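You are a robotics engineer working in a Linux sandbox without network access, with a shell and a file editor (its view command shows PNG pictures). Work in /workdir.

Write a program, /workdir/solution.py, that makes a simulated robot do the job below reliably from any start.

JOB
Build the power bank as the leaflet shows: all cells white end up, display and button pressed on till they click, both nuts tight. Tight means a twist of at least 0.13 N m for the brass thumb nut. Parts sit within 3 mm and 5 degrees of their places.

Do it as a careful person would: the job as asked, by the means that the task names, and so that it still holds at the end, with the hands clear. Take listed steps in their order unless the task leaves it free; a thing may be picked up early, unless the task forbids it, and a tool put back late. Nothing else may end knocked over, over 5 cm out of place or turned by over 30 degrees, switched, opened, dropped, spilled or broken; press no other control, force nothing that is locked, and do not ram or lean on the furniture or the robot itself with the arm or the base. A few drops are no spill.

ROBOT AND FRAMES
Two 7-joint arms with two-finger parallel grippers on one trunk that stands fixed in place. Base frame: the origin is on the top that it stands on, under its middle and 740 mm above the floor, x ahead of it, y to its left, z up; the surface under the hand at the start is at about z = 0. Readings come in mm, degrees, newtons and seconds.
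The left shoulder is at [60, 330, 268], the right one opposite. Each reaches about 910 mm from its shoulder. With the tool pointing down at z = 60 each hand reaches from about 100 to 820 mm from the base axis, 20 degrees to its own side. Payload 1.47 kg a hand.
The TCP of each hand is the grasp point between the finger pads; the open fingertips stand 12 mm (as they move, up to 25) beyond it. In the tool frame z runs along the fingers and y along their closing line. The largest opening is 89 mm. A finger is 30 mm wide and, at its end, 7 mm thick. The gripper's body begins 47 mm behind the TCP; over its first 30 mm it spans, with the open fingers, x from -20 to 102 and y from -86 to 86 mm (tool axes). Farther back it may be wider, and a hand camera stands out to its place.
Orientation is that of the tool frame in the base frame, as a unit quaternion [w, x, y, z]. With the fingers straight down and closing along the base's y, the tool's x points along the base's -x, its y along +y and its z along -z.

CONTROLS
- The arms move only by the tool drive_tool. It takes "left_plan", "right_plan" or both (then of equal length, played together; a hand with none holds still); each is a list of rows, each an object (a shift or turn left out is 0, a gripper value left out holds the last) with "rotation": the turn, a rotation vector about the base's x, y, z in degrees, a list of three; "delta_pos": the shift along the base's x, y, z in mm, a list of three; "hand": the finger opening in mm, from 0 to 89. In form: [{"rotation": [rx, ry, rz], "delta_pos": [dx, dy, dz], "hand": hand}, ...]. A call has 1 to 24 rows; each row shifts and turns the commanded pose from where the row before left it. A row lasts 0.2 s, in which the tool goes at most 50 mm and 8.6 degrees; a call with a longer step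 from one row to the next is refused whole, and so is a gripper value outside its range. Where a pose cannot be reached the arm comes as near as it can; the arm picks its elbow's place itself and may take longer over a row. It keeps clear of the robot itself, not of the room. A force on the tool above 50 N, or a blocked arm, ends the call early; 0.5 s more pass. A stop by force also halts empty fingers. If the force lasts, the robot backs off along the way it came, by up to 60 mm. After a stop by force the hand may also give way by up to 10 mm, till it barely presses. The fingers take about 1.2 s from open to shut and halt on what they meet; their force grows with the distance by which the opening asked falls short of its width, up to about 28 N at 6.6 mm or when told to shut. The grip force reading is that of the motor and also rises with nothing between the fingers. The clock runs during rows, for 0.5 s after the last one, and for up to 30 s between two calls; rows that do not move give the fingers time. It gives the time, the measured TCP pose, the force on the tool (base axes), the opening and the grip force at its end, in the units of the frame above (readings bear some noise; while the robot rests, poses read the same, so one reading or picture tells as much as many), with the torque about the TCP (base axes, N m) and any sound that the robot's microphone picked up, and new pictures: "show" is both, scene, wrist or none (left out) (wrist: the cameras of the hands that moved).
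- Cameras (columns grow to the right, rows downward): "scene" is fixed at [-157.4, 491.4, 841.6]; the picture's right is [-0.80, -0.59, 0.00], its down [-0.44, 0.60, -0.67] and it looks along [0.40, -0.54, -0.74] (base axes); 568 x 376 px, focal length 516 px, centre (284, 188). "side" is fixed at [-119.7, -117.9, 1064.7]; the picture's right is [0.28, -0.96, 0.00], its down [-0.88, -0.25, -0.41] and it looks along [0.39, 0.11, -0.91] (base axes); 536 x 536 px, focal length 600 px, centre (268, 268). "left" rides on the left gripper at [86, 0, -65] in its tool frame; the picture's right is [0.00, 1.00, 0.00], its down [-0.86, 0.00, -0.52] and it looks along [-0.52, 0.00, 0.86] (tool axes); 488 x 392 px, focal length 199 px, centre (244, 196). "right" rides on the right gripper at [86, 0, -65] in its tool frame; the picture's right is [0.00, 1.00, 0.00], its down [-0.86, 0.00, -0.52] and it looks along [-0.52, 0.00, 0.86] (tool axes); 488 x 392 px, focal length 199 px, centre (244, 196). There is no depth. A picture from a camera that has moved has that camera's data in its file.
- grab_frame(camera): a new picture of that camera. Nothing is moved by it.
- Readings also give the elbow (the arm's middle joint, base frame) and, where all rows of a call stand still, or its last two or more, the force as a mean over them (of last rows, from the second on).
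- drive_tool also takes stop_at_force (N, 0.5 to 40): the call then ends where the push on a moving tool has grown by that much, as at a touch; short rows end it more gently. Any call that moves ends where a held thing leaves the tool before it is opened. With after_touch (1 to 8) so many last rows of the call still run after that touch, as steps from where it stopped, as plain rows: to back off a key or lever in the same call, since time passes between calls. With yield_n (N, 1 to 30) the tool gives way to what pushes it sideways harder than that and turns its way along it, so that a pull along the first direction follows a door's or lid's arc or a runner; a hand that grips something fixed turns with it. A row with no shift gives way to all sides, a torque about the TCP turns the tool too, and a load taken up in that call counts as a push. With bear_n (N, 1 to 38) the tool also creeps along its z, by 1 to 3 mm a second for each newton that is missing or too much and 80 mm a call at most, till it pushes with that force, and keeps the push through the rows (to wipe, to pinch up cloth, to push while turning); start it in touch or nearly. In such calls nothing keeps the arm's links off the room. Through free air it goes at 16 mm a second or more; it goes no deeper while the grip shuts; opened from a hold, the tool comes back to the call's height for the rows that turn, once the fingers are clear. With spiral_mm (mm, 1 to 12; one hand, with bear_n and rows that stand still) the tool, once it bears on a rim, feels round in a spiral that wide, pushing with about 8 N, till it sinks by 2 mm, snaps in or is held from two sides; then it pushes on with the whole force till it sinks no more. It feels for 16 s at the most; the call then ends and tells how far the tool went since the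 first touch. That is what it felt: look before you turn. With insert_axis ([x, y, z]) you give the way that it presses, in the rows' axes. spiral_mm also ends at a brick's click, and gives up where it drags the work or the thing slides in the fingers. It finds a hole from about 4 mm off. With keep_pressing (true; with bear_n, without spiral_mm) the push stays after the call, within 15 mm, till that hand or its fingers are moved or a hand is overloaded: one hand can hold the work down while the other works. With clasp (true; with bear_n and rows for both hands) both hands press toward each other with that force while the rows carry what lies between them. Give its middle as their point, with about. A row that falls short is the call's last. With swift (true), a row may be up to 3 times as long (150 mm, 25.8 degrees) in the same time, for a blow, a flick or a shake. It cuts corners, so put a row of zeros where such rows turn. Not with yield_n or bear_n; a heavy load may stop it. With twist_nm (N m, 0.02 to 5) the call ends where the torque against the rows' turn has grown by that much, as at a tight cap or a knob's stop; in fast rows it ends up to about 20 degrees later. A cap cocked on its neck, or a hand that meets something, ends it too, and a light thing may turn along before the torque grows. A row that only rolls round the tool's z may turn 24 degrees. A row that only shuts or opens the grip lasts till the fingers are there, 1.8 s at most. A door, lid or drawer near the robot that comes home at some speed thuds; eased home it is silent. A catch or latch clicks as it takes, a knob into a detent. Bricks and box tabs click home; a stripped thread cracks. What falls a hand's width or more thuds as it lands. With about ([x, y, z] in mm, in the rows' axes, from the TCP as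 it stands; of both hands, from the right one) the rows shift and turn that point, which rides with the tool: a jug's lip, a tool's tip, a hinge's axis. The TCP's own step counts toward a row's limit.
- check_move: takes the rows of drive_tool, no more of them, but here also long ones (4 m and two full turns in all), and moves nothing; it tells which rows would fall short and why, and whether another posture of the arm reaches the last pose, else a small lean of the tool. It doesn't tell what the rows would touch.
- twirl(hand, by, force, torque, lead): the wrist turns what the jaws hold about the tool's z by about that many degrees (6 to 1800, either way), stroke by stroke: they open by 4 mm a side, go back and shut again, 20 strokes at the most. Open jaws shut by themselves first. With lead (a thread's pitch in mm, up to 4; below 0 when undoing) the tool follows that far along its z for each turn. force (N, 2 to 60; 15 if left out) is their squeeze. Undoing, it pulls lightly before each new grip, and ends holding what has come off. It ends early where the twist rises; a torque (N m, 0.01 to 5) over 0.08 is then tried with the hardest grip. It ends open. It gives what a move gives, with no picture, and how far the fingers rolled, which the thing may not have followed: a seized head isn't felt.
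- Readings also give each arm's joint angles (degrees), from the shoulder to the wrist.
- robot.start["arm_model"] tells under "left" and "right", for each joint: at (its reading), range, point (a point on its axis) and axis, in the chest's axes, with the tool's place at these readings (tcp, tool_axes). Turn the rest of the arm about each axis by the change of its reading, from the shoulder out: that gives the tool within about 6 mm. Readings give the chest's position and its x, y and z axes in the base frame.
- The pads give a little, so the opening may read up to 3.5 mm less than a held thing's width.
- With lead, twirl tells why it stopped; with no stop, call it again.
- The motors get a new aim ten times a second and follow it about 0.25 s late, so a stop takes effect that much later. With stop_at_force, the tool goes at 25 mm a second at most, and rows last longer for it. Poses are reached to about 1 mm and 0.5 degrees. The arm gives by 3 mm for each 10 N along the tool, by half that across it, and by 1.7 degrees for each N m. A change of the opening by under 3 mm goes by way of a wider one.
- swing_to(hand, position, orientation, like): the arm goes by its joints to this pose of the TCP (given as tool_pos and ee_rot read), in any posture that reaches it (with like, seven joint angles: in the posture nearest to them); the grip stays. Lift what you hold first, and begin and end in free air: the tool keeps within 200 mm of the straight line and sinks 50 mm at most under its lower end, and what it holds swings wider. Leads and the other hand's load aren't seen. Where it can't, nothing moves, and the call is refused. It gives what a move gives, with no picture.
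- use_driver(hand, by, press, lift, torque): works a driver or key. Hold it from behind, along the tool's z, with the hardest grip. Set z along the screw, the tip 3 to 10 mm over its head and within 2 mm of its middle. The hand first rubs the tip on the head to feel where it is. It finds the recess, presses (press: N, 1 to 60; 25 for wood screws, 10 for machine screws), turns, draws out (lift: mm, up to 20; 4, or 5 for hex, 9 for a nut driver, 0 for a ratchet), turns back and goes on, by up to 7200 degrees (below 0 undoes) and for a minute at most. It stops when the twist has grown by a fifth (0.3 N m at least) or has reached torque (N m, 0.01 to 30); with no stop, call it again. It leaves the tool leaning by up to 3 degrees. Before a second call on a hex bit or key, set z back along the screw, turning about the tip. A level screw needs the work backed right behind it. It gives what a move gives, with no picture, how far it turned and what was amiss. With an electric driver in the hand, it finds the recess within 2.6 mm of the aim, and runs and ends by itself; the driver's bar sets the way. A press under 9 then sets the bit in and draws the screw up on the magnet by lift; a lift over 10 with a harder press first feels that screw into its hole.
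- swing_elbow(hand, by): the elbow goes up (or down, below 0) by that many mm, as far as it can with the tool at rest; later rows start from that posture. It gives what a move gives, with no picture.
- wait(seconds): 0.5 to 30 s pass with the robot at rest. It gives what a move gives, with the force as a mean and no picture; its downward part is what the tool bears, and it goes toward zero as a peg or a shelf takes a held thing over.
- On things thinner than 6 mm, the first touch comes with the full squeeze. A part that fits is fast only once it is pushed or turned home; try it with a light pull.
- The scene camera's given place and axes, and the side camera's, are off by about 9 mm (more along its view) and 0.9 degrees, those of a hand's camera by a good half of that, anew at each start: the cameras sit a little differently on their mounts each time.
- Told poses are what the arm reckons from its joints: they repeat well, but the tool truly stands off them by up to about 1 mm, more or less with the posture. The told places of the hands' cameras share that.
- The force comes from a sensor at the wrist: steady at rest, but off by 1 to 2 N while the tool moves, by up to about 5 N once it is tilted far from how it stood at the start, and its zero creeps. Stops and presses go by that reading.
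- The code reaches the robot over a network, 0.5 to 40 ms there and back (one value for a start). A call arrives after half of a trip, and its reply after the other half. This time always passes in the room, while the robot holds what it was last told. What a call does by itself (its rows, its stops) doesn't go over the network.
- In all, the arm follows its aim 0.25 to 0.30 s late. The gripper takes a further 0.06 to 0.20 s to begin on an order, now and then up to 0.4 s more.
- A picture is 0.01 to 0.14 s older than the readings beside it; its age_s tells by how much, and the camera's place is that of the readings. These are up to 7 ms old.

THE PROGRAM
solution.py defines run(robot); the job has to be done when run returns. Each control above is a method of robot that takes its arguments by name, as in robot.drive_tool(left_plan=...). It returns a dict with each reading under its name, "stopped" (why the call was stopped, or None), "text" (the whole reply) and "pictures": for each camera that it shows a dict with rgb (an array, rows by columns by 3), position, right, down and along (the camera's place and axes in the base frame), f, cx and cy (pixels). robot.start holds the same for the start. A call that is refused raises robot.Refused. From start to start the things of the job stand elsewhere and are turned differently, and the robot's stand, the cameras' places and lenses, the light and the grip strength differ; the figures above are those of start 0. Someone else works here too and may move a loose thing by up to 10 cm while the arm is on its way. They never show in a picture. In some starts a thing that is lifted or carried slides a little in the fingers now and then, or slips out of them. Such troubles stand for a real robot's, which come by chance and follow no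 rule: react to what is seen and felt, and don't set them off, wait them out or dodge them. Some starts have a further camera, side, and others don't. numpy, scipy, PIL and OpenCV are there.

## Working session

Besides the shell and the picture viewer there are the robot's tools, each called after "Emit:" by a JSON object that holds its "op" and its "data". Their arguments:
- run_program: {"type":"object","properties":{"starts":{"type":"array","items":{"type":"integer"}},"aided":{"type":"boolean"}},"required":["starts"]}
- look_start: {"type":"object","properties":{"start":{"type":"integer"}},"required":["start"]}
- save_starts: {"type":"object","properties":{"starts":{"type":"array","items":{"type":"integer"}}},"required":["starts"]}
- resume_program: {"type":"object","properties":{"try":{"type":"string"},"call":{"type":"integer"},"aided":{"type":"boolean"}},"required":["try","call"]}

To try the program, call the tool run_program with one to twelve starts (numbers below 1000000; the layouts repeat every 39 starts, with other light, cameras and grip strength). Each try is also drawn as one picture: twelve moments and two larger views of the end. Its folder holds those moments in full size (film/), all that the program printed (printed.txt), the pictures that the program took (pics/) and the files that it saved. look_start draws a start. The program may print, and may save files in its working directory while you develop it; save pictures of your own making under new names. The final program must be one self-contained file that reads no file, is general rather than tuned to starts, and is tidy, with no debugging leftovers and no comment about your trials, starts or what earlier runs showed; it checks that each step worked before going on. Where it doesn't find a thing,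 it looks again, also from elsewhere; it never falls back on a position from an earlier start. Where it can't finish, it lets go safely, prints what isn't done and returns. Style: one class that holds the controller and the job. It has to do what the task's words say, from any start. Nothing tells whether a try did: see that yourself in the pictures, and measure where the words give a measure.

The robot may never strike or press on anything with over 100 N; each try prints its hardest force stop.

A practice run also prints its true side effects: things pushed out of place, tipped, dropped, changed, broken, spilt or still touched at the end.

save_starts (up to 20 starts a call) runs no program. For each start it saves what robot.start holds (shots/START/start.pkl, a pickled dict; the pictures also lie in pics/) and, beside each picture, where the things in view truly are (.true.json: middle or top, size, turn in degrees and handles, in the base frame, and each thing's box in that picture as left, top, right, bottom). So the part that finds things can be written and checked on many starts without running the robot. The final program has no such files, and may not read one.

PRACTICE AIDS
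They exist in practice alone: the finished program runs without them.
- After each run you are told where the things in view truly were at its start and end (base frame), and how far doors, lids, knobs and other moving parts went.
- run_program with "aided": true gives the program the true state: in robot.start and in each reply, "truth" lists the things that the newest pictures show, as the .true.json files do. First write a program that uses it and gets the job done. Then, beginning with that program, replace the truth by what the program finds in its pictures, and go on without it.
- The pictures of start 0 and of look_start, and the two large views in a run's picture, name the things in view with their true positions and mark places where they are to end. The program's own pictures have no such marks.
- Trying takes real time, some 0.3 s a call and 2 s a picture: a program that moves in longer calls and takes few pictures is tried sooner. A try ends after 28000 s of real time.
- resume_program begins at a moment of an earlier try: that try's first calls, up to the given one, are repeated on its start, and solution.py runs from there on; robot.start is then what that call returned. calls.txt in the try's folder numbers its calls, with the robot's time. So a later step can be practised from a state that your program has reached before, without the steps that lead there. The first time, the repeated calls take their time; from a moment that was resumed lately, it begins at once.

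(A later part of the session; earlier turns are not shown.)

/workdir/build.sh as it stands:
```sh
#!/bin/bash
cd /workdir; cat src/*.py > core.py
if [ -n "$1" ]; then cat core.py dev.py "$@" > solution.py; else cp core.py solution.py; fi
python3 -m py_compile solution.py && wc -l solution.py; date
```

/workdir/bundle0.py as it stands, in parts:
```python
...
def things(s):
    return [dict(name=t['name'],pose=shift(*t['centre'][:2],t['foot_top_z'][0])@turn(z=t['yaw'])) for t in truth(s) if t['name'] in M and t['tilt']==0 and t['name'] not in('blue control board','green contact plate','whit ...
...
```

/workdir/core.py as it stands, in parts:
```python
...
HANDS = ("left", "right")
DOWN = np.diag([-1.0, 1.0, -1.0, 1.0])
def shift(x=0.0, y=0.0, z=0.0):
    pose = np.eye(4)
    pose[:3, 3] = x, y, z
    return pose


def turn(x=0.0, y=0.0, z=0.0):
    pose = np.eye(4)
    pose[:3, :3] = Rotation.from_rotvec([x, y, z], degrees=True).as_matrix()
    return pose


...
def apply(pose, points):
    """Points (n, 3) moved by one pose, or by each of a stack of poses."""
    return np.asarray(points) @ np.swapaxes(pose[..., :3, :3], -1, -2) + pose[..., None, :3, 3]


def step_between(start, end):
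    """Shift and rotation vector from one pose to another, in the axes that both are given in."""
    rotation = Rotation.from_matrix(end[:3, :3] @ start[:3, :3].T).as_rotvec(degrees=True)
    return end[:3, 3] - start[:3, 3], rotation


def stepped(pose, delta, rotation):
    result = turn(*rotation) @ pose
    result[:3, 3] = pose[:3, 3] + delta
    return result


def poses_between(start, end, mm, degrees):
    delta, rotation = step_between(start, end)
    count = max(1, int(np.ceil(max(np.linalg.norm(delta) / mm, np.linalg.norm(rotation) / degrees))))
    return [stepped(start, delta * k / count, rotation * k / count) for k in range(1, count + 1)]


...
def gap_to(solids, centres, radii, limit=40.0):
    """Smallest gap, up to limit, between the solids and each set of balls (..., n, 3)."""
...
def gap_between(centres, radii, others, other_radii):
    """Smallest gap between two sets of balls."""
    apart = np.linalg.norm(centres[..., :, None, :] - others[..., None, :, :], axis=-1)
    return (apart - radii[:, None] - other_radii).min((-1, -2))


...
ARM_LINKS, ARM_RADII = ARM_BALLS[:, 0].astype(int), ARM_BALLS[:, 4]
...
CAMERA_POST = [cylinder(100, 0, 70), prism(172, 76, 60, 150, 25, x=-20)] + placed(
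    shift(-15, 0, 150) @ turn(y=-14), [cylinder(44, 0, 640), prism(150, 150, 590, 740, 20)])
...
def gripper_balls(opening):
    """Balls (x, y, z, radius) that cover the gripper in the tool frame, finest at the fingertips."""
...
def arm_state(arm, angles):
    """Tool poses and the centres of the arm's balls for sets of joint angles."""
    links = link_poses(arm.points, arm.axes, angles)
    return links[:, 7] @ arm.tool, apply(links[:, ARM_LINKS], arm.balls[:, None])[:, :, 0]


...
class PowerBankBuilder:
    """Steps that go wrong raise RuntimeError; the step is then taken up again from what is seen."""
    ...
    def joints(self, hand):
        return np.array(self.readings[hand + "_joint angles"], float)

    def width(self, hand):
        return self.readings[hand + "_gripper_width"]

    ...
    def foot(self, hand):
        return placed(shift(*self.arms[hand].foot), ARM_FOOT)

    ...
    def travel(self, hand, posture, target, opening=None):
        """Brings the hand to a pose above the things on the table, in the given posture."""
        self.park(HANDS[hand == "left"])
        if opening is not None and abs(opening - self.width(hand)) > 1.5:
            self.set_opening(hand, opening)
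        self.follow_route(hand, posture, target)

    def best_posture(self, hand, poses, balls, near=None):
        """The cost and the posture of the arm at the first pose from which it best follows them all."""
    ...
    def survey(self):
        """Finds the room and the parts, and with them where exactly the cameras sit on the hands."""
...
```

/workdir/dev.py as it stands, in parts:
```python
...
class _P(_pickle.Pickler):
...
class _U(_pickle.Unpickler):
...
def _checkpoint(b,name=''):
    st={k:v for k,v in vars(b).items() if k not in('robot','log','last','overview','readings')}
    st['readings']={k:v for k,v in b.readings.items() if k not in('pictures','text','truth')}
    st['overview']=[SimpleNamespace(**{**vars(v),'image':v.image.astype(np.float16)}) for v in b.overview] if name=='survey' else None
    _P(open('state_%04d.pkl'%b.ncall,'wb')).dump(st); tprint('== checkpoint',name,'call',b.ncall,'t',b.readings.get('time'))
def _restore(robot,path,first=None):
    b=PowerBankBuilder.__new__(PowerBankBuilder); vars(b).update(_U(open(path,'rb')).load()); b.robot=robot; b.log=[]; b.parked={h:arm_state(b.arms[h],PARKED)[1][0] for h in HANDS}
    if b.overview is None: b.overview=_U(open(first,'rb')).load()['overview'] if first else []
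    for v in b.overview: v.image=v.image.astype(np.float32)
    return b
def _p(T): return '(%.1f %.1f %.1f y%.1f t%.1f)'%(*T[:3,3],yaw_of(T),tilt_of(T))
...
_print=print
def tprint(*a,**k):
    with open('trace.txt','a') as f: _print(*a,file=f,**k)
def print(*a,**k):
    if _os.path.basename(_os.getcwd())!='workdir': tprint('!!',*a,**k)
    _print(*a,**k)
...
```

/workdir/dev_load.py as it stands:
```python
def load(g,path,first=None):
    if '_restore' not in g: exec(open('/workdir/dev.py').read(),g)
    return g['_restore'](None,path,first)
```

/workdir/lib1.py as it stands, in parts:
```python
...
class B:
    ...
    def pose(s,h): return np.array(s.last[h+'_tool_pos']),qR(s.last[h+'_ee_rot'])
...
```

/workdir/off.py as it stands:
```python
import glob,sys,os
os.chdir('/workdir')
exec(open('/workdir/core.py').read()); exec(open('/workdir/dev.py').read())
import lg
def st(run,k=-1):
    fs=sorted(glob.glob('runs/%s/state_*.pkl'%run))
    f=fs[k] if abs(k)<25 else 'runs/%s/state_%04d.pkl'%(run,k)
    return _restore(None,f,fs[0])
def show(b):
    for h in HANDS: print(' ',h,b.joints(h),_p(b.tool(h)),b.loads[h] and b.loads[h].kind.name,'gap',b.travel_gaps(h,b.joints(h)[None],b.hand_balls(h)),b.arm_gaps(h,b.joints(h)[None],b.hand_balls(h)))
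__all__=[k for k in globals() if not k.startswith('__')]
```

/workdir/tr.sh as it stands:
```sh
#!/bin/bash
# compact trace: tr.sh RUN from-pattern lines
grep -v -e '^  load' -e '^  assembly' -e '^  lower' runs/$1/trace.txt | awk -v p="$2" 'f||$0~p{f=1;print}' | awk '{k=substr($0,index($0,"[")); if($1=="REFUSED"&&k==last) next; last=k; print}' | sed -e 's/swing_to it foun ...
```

```bash
cd /workdir && ./tr.sh 037_start19 'survey' 50; echo; ./tr.sh 037_start21 '^--- lid' 12; grep -e lid -e rack -e tray runs/037_start21/trace.txt | head -5; grep -e 'plan ' runs/037_start21/trace.txt | cut -c1-70
```

```text
  survey 13 []
== checkpoint survey call 39 t 56.6
--- base 39 56.6 cpu 39
  base 12.24
== checkpoint base call 39 t 56.6
--- contact plate 39 56.6 cpu 40
  plan cell cap right 14.32 54 0.0 [420.  40.]
  refit cap (306.6 -569.2 0.0 y74.5 t0.0) [-0.32 -0.02 -0.09|0.00 0.00 -0.08] 0.80/273
  refit cap (306.7 -569.2 -0.5 y74.5 t0.0) [0.00 -0.04 -0.48|0.00 0.00 0.03] 0.81/568
  grip -1.23 44.7 [0.4 0.3 0.6]
  refit cap (420.5 40.2 -0.2 y-165.0 t0.0) [-0.49 -0.06 -0.21|0.00 0.00 -0.03] 0.88/272
  plan spacer left 14.54 21 0.0 [ 330. -220.]
  refit spacer (281.9 -295.1 0.3 y0.4 t0.0) [1.29 -0.72 -0.01|0.00 0.00 -0.00] 0.77/43
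  refit spacer (281.9 -295.1 0.3 y0.4 t0.0) [0.01 -0.01 0.00|0.00 0.00 0.00] 0.32/107
  search spacer [ 121.9  -455.06  441.9  -135.06]
  found spacer (296.5 -241.2 -0.2 y0.0 t0.0) 0.74 0.87
!! Trouble: the spacer is not where it was.
  plan thumb nut left 14.1 27 0.0 [ 350. -210.]
  refit nut (238.4 -288.5 0.2 y1.0 t0.0) [1.33 -0.74 -0.02|0.00 0.00 -0.00] 0.78/58
  refit nut (238.1 -288.6 0.5 y1.0 t0.0) [-0.30 -0.16 0.27|0.00 0.00 -0.00] 0.71/124
  grip -1.38 17.1 [-0.5  0.8  0. ]
  refit nut (349.5 -210.2 -0.0 y165.0 t0.0) [0.44 0.32 -0.01|0.00 0.00 0.00] 0.76/58
  plan cell holder right 24.67 54 35.0 [210.  80.]
  refit holder (133.1 -486.7 0.3 y153.5 t0.0) [0.31 -0.05 -0.03|0.00 0.00 -0.04] 0.83/326
  refit holder (132.9 -486.8 0.4 y153.4 t0.0) [0.04 0.21 0.10|0.00 0.00 -0.07] 0.75/659
  grip -0.59 44.7 [ 0.   0.1 -0.1]
  refit holder (210.1 79.4 0.3 y-150.1 t0.0) [0.20 0.62 0.27|0.00 0.00 -0.10] 0.82/328
!! Trouble: no contact plate is within reach.
!! Trouble: no contact plate is within reach.
!! Trouble: no contact plate is within reach.
!! Trouble: no contact plate is within reach.
!! Trouble: no contact plate is within reach.
!! Trouble: no contact plate is within reach.
== checkpoint contact plate call 152 t 318.2
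!! Not done: contact plate, cell holder, cell, cell cap, spacer, control board, button, display, case, lid, thumb nut.
end 156 328.5 cpu 97

--- lid 759 1211.8 cpu 157
!! Trouble: no lid is within reach.
!! Trouble: no lid is within reach.
!! Trouble: no lid is within reach.
!! Trouble: no lid is within reach.
!! Trouble: no lid is within reach.
!! Trouble: no lid is within reach.
!! Trouble: no lid is within reach.
!! Trouble: no lid is within reach.
!! Trouble: no lid is within reach.
!! Trouble: no lid is within reach.
== checkpoint lid call 768 t 1238.6
  found lid (436.5 -180.5 6.3 y-85.5 t12.1) 0.71 0.75
  found tray (345.1 11.6 0.7 y90.2 t0.0) 0.68 0.89
  found rack (227.2 -208.4 1.1 y90.1 t0.0) 0.48 0.76
  slid? 0.65 0.76 [0.87 0.09 -2.18|0.11 -1.04 -0.00]
  slid? 0.59 0.69 [-0.52 -0.15 -1.70|-0.09 3.60 -0.06]
  plan base right 7.78 61 0.0 [390. 180.]
  plan contact plate right 6.68 54 0.0 None
  plan cell holder right 6.67 54 0.0 None
  plan cell right 1.69 27.2 0.0 None
  plan cell left 2.42 27.2 0.0 None
  plan cell left 2.16 27.2 0.0 None
  plan cell left 2.47 27.2 0.0 None
  plan cell left 5.1 27.2 0.0 None
  plan cell left 4.96 27.2 0.0 None
  plan cell right 8.77 27.2 0.0 None
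  plan cell right 13.11 27.2 35.0 [170. -60.]
  plan cell left 5.87 27.2 0.0 None
  plan cell cap right 12.53 54 35.0 [190. -50.]
  plan cell cap right 2.57 54 0.0 None
  plan spacer right 4.23 21 0.0 None
  plan spacer right 9.87 21 35.0 [ 330. -100.]
  plan spacer right 3.68 21 0.0 None
  plan control board left 2.62 33.5 0.0 None
  plan button right 5.56 20.2 0.0 None
  plan display right 4.16 29.2 0.0 None
  plan case right 3.62 61 0.0 None
```

```bash
cd /workdir && sed -n 373,392p runs/037_start9/calls.txt | cut -c1-420; cat lg.py | head -30
```

```text
373 589.6 s drive_tool
374 592.0 s swing_to
375 593.0 s wait
376 593.0 s grab_frame
377 594.7 s drive_tool
378 597.3 s drive_tool
379 598.3 s wait
380 598.3 s grab_frame
381 599.1 s drive_tool
382 601.3 s drive_tool
383 602.5 s drive_tool
384 604.5 s wait
385 604.5 s check_move
386 605.4 s drive_tool
387 622.9 s swing_to
388 623.9 s wait
389 623.9 s grab_frame
390 624.8 s drive_tool
391 627.3 s drive_tool
392 628.4 s wait
import pickle,glob,cv2,numpy as np
from types import SimpleNamespace
def entries(run):
    log=pickle.load(open(run+'/log.pkl','rb')); fs=sorted(f for f in glob.glob(run+'/pics/*.png'))
    fs=[f for f in fs if f.endswith(('left.png','right.png'))]; fs=sorted(fs,key=lambda f:int(f.split('/')[-1].split('_')[0]))[-len(log):]
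    for e,f in zip(log,fs): e['file']=f
    return log
def view(g,e,posts=()):
    K={k.name:k for k in g['PARTS']}
    pic=dict(e['pic'],rgb=cv2.imread(e['file'])[...,::-1])
    B=g['PowerBankBuilder']; b=B.__new__(B); b.readings=e['readings']; b.mounts={e['cam']:e['mount']}; b.posts=lambda:list(posts)
    b.loads={e['cam']:e['load'] and SimpleNamespace(kind=K[e['load'][0]],in_hand=e['load'][1])}
    v=b.view(e['cam'],pic); v.file=e['file']; v.tag=e['tag']; v.n=e['n']; v.rgb=pic['rgb']; v.width=b.width(e['cam']); v.load=b.loads[e['cam']]
    return v
def views(g,run): return [view(g,e) for e in entries(run)]
def draw(g,v,edges,pose,scale=5,half=45,blinds=(),col=(0,255,0),centre=None):
    local=g['inverse'](pose)@v.pose; rays=local[:3,3]-edges['point']
    f,w=(edges['face']*rays).sum(1)>0,(edges['wall']*rays).sum(1)>0
    pts=g['apply'](pose,edges['point']); keep=np.where(edges['flat'],f,f!=w)&~g['hidden'](v.pose[:3,3],pts,list(blinds))
    px,_=g['project'](v,pts); c=(px.mean(0) if centre is None else centre).round().astype(int)
    im=cv2.warpAffine(v.rgb,np.array([[scale,0,scale*(half-c[0])],[0,scale,scale*(half-c[1])]],float),(2*half*scale,)*2,flags=cv2.INTER_CUBIC)
    im=(255*(im/255.)**0.7).astype(np.uint8)
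    for p in px[keep]: cv2.circle(im,tuple(((p-c+half)*scale).round().astype(int).tolist()),1,col,-1)
    return im
```

```bash
cd /workdir && grep -rh -i -e "another posture" -e "fall short" runs/*/printed.txt runs/*/trace.txt 2>/dev/null | sed -e 's/[0-9]\+\(\.[0-9]\+\)\?/N/g' | cut -c1-420 | sort | uniq -c | sort -rn | head -14; cat why.py | head -40
```

```text
      1 {'stopped': None, 'text': 'right hand would fall short: row N, N (row N: joint N, N at its end (N is at the shoulder); short by N mm and N degrees; no clear posture reaches the last pose from here)', 'right hand would fall short': 'row N, N (row N: joint N, N at its end (N is at the shoulder); short by N mm and N degrees; no clear posture reaches the last pose from here)', 'truth': [{'name': 'power bank base', 'centr
      1 right hand would fall short: row N, N, N, N, N, N, N, N, N, N, N (row N: the arm would meet the robot's body; short by N mm and N degrees; no clear posture reaches the last pose from here)
from off import *
def why(run,name,near=None,slant=True):
    b=st(run,0)
    if b.built and False: pass
    ts=[t for t in b.things if t.kind.name.endswith(name)]
    t=min(ts,key=lambda t:np.linalg.norm(t.pose[:2,3]-near)) if near else ts[0]
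    print(run,t.kind.name,_p(t.pose),'room',[ (s.pose[:3,3].round()) for s in b.room[:2]],'near',[(o.kind.name,round(distance(o.pose,t.pose))) for o in b.things+b.built if 0<distance(o.pose,t.pose)<130])
    for extra,grip in grips_on(t.kind,slant)[:6]:
        picks=b.pick_options(t,grip); s='  grip %.1f slant %.0f picks %d'%(extra,tilt_of(grip),len(picks))
        if picks: s+=' min %.1f'%min(p[0] for p in picks)
        for h in HANDS:
            balls=gripper_balls(t.kind.hold+9); c,o,p=b.best_approach(h,t.kind,picks,balls,b.joints(h)); s+=' | %s %.1f'%(h,c)
            if p is not None: s+=' (opt %.1f gap %.0f) %s'%(o[0],b.arm_gaps(h,solve_joints(b.arms[h],o[1],p,6)[0],balls)[0],p.round())
        print(s)
    return b,t
if __name__=='__main__':
    why('034_start0','button'); why('034_start9','cell',(126,261)); why('034_start12','cell',(305,267)); why('034_start12','cap'); why('033_start6','plate'); why('034_start12','spacer',(558,-235));why('034_start11','button')
```

```bash
cd /workdir && cat > allpos.py <<'E'
import json,glob,numpy as np
for s in range(39):
    th={}
    for f in glob.glob('shots/%d/pics/*.true.json'%s):
        d=json.load(open(f)); d=d if isinstance(d,list) else d.get('things',d)
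        for t in d:
            if 'centre' in t: th[(t['name'],tuple(t['centre'][:2]))]=t
    out=[]
    for (n,c),t in th.items():
        dl,dr,dp=np.hypot(c[0]-60,c[1]-330),np.hypot(c[0]-60,c[1]+330),np.hypot(*c)
        if min(dl,dr)<165 or dp<125 or c[1]<-600 or c[0]>560: out.append('%s(%d,%d)%s'%(n.split()[-1],*c,' L%d'%dl if dl<165 else ' R%d'%dr if dr<165 else ' P%d'%dp if dp<125 else ''))
    print(s,len(th),'; '.join(out))
E
python3 allpos.py
```

```text
0 16 holder(221,-356) R163; cell(41,196) L135; cell(145,-190) R163; spacer(95,-59) P111
1 16 spacer(159,-215) R151
2 16 cell(207,-403) R164; spacer(417,-647)
3 16 
4 16 holder(167,-244) R137; cell(181,350) L122
5 16 
6 16 holder(158,-453) R157
7 16 cap(216,-284) R162; spacer(160,-635)
8 16 holder(206,-368) R150
9 16 holder(210,-384) R159; cell(126,261) L95
10 16 
11 16 cap(584,-335)
12 16 cell(196,239) L163; spacer(71,-96) P119
13 16 
14 16 cell(202,316) L142
15 16 cell(163,208) L159
16 16 board(95,-2) P95
17 16 cell(215,326) L155; cell(163,205) L161
18 16 plate(219,-637); holder(105,-697); cell(139,-252) R111; cell(145,-400) R110; cap(352,-667); spacer(326,-761)
19 16 base(173,-352) R115
20 16 cell(182,324) L122; spacer(108,-246) R96
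21 16 cell(92,-451) R125; cap(9,-461) R140; spacer(363,-633); spacer(138,-469) R159
22 16 spacer(210,-296) R153
23 16 cell(151,195) L162; cap(573,-377)
24 16 cell(173,237) L146
25 16 base(72,-92) P116
26 16 
27 16 spacer(167,-390) R122
28 16 cell(137,211) L141
29 16 
30 16 cell(151,270) L109
31 16 cap(150,-443) R144; spacer(170,-298) R114
32 16 spacer(203,-268) R155; board(94,-42) P102
33 16 cell(177,284) L125; spacer(167,-220) R153
34 16 plate(177,-216) R163
35 16 cap(617,-329); spacer(40,-244) R88
36 16 spacer(150,-311) R91; board(77,187) L144
37 16 cap(577,-552)
38 16 cell(41,198) L133
```

```bash
cd /workdir && export OMP_NUM_THREADS=1 && cat > gaps.py <<'E'
from off import *
from off import _print
def parts(b,hand,q,opening=21,qo=None):
    other=HANDS[hand=='left']; balls=gripper_balls(opening)
    tools,c=arm_state(b.arms[hand],q); hc=apply(tools,balls[:,:3])
    oc=b.parked[other] if qo is None else arm_state(b.arms[other],qo)[1][0]
    r=dict(hand_ofoot=gap_to(b.foot(other),hc,balls[:,3],200.)[0],hand_oarm=gap_between(hc,balls[:,3],oc,ARM_RADII)[0],
      arm_ofoot=gap_to(b.foot(other),c,ARM_RADII,200.)[0],arm_oarm=gap_between(c,ARM_RADII,oc,ARM_RADII)[0],
      hand_post=gap_to(CAMERA_POST,hc,balls[:,3],200.)[0],arm_post=gap_to(CAMERA_POST,c,ARM_RADII,200.)[0],
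      hand_foot=gap_to(b.foot(hand),hc,balls[:,3],200.)[0],wrist_foot=gap_to(b.foot(hand),c[:,ARM_LINKS>4],ARM_RADII[ARM_LINKS>4],200.)[0])
    for k in (1,2,3,4,5): r['hand_l%d'%k]=gap_between(hc,balls[:,3],c[:,ARM_LINKS==k],ARM_RADII[ARM_LINKS==k])[0]
    for j in (5,6,7):
        for k in (1,2,3): r['l%d_l%d'%(j,k)]=gap_between(c[:,ARM_LINKS==j],ARM_RADII[ARM_LINKS==j],c[:,ARM_LINKS==k],ARM_RADII[ARM_LINKS==k])[0]
    return _p(tools[0])+' '+' '.join('%s %.0f'%kv for kv in sorted(r.items(),key=lambda kv:kv[1])[:4])
if __name__=='__main__':
  for run in sys.argv[1:]:
    b=st(run,0); seen={}
    for l in open('runs/%s/swings.txt'%run):
        w=l.split(); v=np.array(w[2:],float)
        key=(w[1],)+tuple(v[7:14].round())
        seen.setdefault(key,[0,0,v])[0 if np.isnan(v[14]) else 1]+=1
    for k,(bad,good,v) in seen.items():
        if bad: _print(run[4:],k[0],v[7:14].round(),'refused',bad,'ok',good,parts(b,k[0],v[7:14]))
E
python3 gaps.py $(cd runs; ls -d 037*) | sed 's/  */ /g'
```

```text
Traceback (most recent call last):
  File "/workdir/gaps.py", line 17, in <module>
    b=st(run,0); seen={}
  File "/workdir/off.py", line 8, in st
    return _restore(None,f,fs[0])
  File "<string>", line 44, in _restore
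TypeError: 'NoneType' object is not iterable
```

```bash
cd /workdir && export OMP_NUM_THREADS=1 && ls runs/037_start0/ | head -12; python3 - <<'E'
s=open('dev.py').read()
s=s.replace("if name=='survey' else None","if name=='survey' else None").replace("if b.overview is None: b.overview=_U(open(first,'rb')).load()['overview'] if first else []","if b.overview is None: b.overview=(_U(open(first,'rb')).load()['overview'] if first else []) or []")
s=s.replace("_P(open('state_%04d.pkl'%b.ncall,'wb')).dump(st)","_P(open('state_%04d.pkl'%(0 if name=='survey' else b.ncall),'wb')).dump(st)")
open('dev.py','w').write(s)
E
python3 gaps.py $(cd runs; ls -d 037*) | sed 's/  */ /g'
```

```text
calls.txt
film
film.png
log.pkl
pics
printed.txt
solution.py
state_0063.pkl
state_0101.pkl
state_0134.pkl
state_0172.pkl
state_0203.pkl
start0 left [ 66. 20. 8. 108. 42. 51. 77.] refused 1 ok 1 (125.7 -247.2 163.3 y30.5 t35.0) hand_ofoot 27 hand_l5 54 hand_oarm 54 arm_oarm 104
start11 left [ 12. -33. 46. 75. -1. 90. 55.] refused 1 ok 0 (148.5 -52.3 653.9 y1.6 t44.6) arm_post 15 hand_l5 54 hand_post 97 hand_oarm 110
start11 left [68. 57. 6. 46. 28. 89. 68.] refused 8 ok 0 (153.8 -329.5 163.1 y-0.1 t34.9) hand_ofoot 19 hand_oarm 45 hand_l5 54 arm_oarm 95
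start11 left [78. 30. -4. 94. 46. 47. 89.] refused 8 ok 0 (152.2 -324.8 163.2 y44.9 t35.0) hand_ofoot 13 hand_oarm 36 hand_l5 54 arm_oarm 82
start11 left [61. 58. 22. 46. 15. 87. 73.] refused 24 ok 0 (153.7 -329.2 162.8 y-0.1 t35.0) hand_ofoot 19 hand_oarm 45 hand_l5 54 arm_oarm 95
start11 right [-24. -48. -4. 167. 7. 95. 17.] refused 24 ok 0 (151.2 -333.9 162.8 y-45.1 t35.0) hand_foot 12 hand_l1 35 hand_l2 43 hand_l5 53
start11 left [69. 30. 7. 94. 40. 44. 93.] refused 8 ok 0 (151.8 -325.2 163.5 y44.9 t35.0) hand_ofoot 13 hand_oarm 35 hand_l5 54 arm_oarm 81
start3 left [ 70. 22. 0. 99. 0. 58. -19.] refused 1 ok 1 (250.8 -205.8 159.3 y-89.4 t0.2) hand_l5 54 l5_l3 111 hand_oarm 122 hand_ofoot 122
start35 left [ 86. 10. 4. 129. -51. 11. -118.] refused 48 ok 0 (38.7 -237.2 160.6 y104.2 t35.0) hand_ofoot 21 arm_post 44 hand_oarm 46 hand_l5 54
start35 left [ 95. 10. -5. 126. 55. 22. 101.] refused 24 ok 0 (43.5 -238.0 161.0 y59.4 t35.0) hand_ofoot 14 hand_oarm 37 hand_l5 54 arm_post 68
start35 left [ 81. 10. 10. 126. 51. 20. 104.] refused 8 ok 0 (43.5 -238.2 161.0 y59.3 t35.0) hand_ofoot 14 hand_oarm 37 hand_l5 54 arm_post 68
start7 right [ 63. -38. -48. 117. 138. 22. 67.] refused 1 ok 0 (595.9 -297.2 613.7 y100.5 t68.6) hand_l5 54 l5_l3 112 l5_l2 189 hand_ofoot 200
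start7 right [ 62. -10. -12. 123. 66. 16. 70.] refused 1 ok 0 (442.9 114.3 401.7 y-56.4 t61.8) hand_l5 54 l5_l3 111 l5_l2 179 hand_ofoot 200
start7 right [ 65. -19. -9. 145. 54. 27. 112.] refused 1 ok 0 (288.0 77.7 246.5 y-105.1 t43.3) hand_l5 54 l5_l3 111 l5_l2 134 l5_l1 156
start7 right [ 64. -40. 4. 108. 47. 40. 63.] refused 1 ok 0 (126.7 62.3 749.9 y3.0 t82.4) hand_l5 54 l5_l3 111 hand_oarm 141 hand_post 162
start7 right [ 71. -1. -0. 132. -0. 50. 41.] refused 3 ok 1 (199.7 80.0 152.0 y30.0 t0.1) hand_l5 54 l5_l3 111 hand_post 126 l5_l2 162
start7 right [ 88. -22. -21. 102. 22. 9. 62.] refused 1 ok 0 (321.8 126.0 754.7 y-17.8 t89.1) hand_l5 54 l5_l3 111 hand_ofoot 200 arm_ofoot 200
start7 right [ 77. -19. -12. 98. -6. 46. 56.] refused 1 ok 0 (306.6 134.4 621.4 y-3.3 t54.6) hand_l5 54 l5_l3 111 hand_oarm 199 hand_ofoot 200
start7 right [ 86. -11. -26. 115. 100. 15. 51.] refused 1 ok 0 (373.6 183.4 476.3 y-39.6 t78.8) hand_l5 54 l5_l3 111 l5_l2 191 hand_ofoot 200
start7 right [ 78. -31. -13. 120. 33. 51. 64.] refused 1 ok 0 (193.6 106.7 515.7 y-1.5 t53.5) hand_l5 54 l5_l3 111 hand_oarm 154 l5_l2 183
start7 right [ 84. -9. 0. 127. 65. 2. 62.] refused 1 ok 0 (174.3 240.4 379.2 y-24.5 t61.1) hand_l5 53 hand_oarm 99 arm_post 110 l5_l3 111
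start9 right [70. 30. 6. 82. 22. 76. 70.] refused 14 ok 1 (127.2 261.6 211.0 y-1.7 t25.0) hand_ofoot 18 hand_oarm 24 hand_l5 54 arm_oarm 84
```

```bash
cd /workdir && cat > exp_ck.py <<'E'
def run(robot):
    import traceback
    b=PowerBankBuilder(robot); data=[]
    try:
        b.survey(); _checkpoint(b,'survey')
        rng=np.random.default_rng(int(abs(b.things[0].pose[0,3])*1000))
        hand=HANDS[rng.integers(2)]; other=HANDS[hand=='left']; sg=1 if hand=='left' else -1
        done=0
        for k in range(200):
            if done>=7: break
            what=['other','own','other','own','post','other','own'][done]
            centre={'other':b.arms[other].foot,'own':b.arms[hand].foot,'post':np.zeros(3)}[what]
            th=np.radians({'other':sg*rng.uniform(-25,100),'own':rng.uniform(-100,100),'post':sg*rng.uniform(-30,70)}[what])
            out=np.array([np.cos(th),np.sin(th),0]); op=rng.choice([21,27,54,89])
            slant=rng.choice([0,0,20,35,42,-25,-35,-42])
            yaw=np.degrees(th)+(180 if slant>0 else 0 if slant<0 else rng.choice([0,90,180,270]))+180*rng.integers(2)*0
            R=turn(z=yaw)@DOWN@turn(y=slant)
            if slant and R[:3,2]@out>0: R=turn(z=180)@R
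            T=shift(*(centre+out*(230 if what!='own' else 260)+(0,0,190)))@R
            cost,q=b.best_posture(hand,[T],gripper_balls(op))
            if cost>12: continue
            try: b.travel(hand,q,T,op)
            except (RuntimeError,robot.Refused): continue
            done+=1
            for n in range(22):
                z=rng.choice([10,10,60,160]); dy=rng.uniform(-30,30); ds=rng.uniform(-8,8); side=rng.uniform(-12,12)*(n%2)
                A=turn(z=dy)@T@turn(y=ds)@turn(x=side); A[:3,3]=centre+out*210+(0,0,z)
                line=[b.aims[hand]]+poses_between(b.aims[hand],A,1e3,1e3)
                line=[stepped(b.aims[hand],*[v*s for v in step_between(b.aims[hand],A)]) for s in np.linspace(0,1,5)]+[shift(*(-out*8*i))@A for i in range(1,21)]
                rows=[dict(zip(('delta_pos','rotation'),[v.tolist() for v in step_between(p,r)])) for p,r in zip(line,line[1:])]
                try: text=robot.check_move(**{hand+'_plan':rows})['text']
                except robot.Refused as e: text='REFUSED '+str(e)
                data.append(dict(what=what,hand=hand,q=b.joints(hand),qo=b.joints(other),line=np.array(line),text=text[:600],op=b.width(hand),centre=centre))
    except Exception as e:
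        tprint(traceback.format_exc()); _print('CRASH',repr(e)[:100])
    finally: _pickle.dump(data,open('ck.pkl','wb'))
E
./build.sh exp_ck.py
```

```text
1865 solution.py
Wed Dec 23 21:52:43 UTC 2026
```

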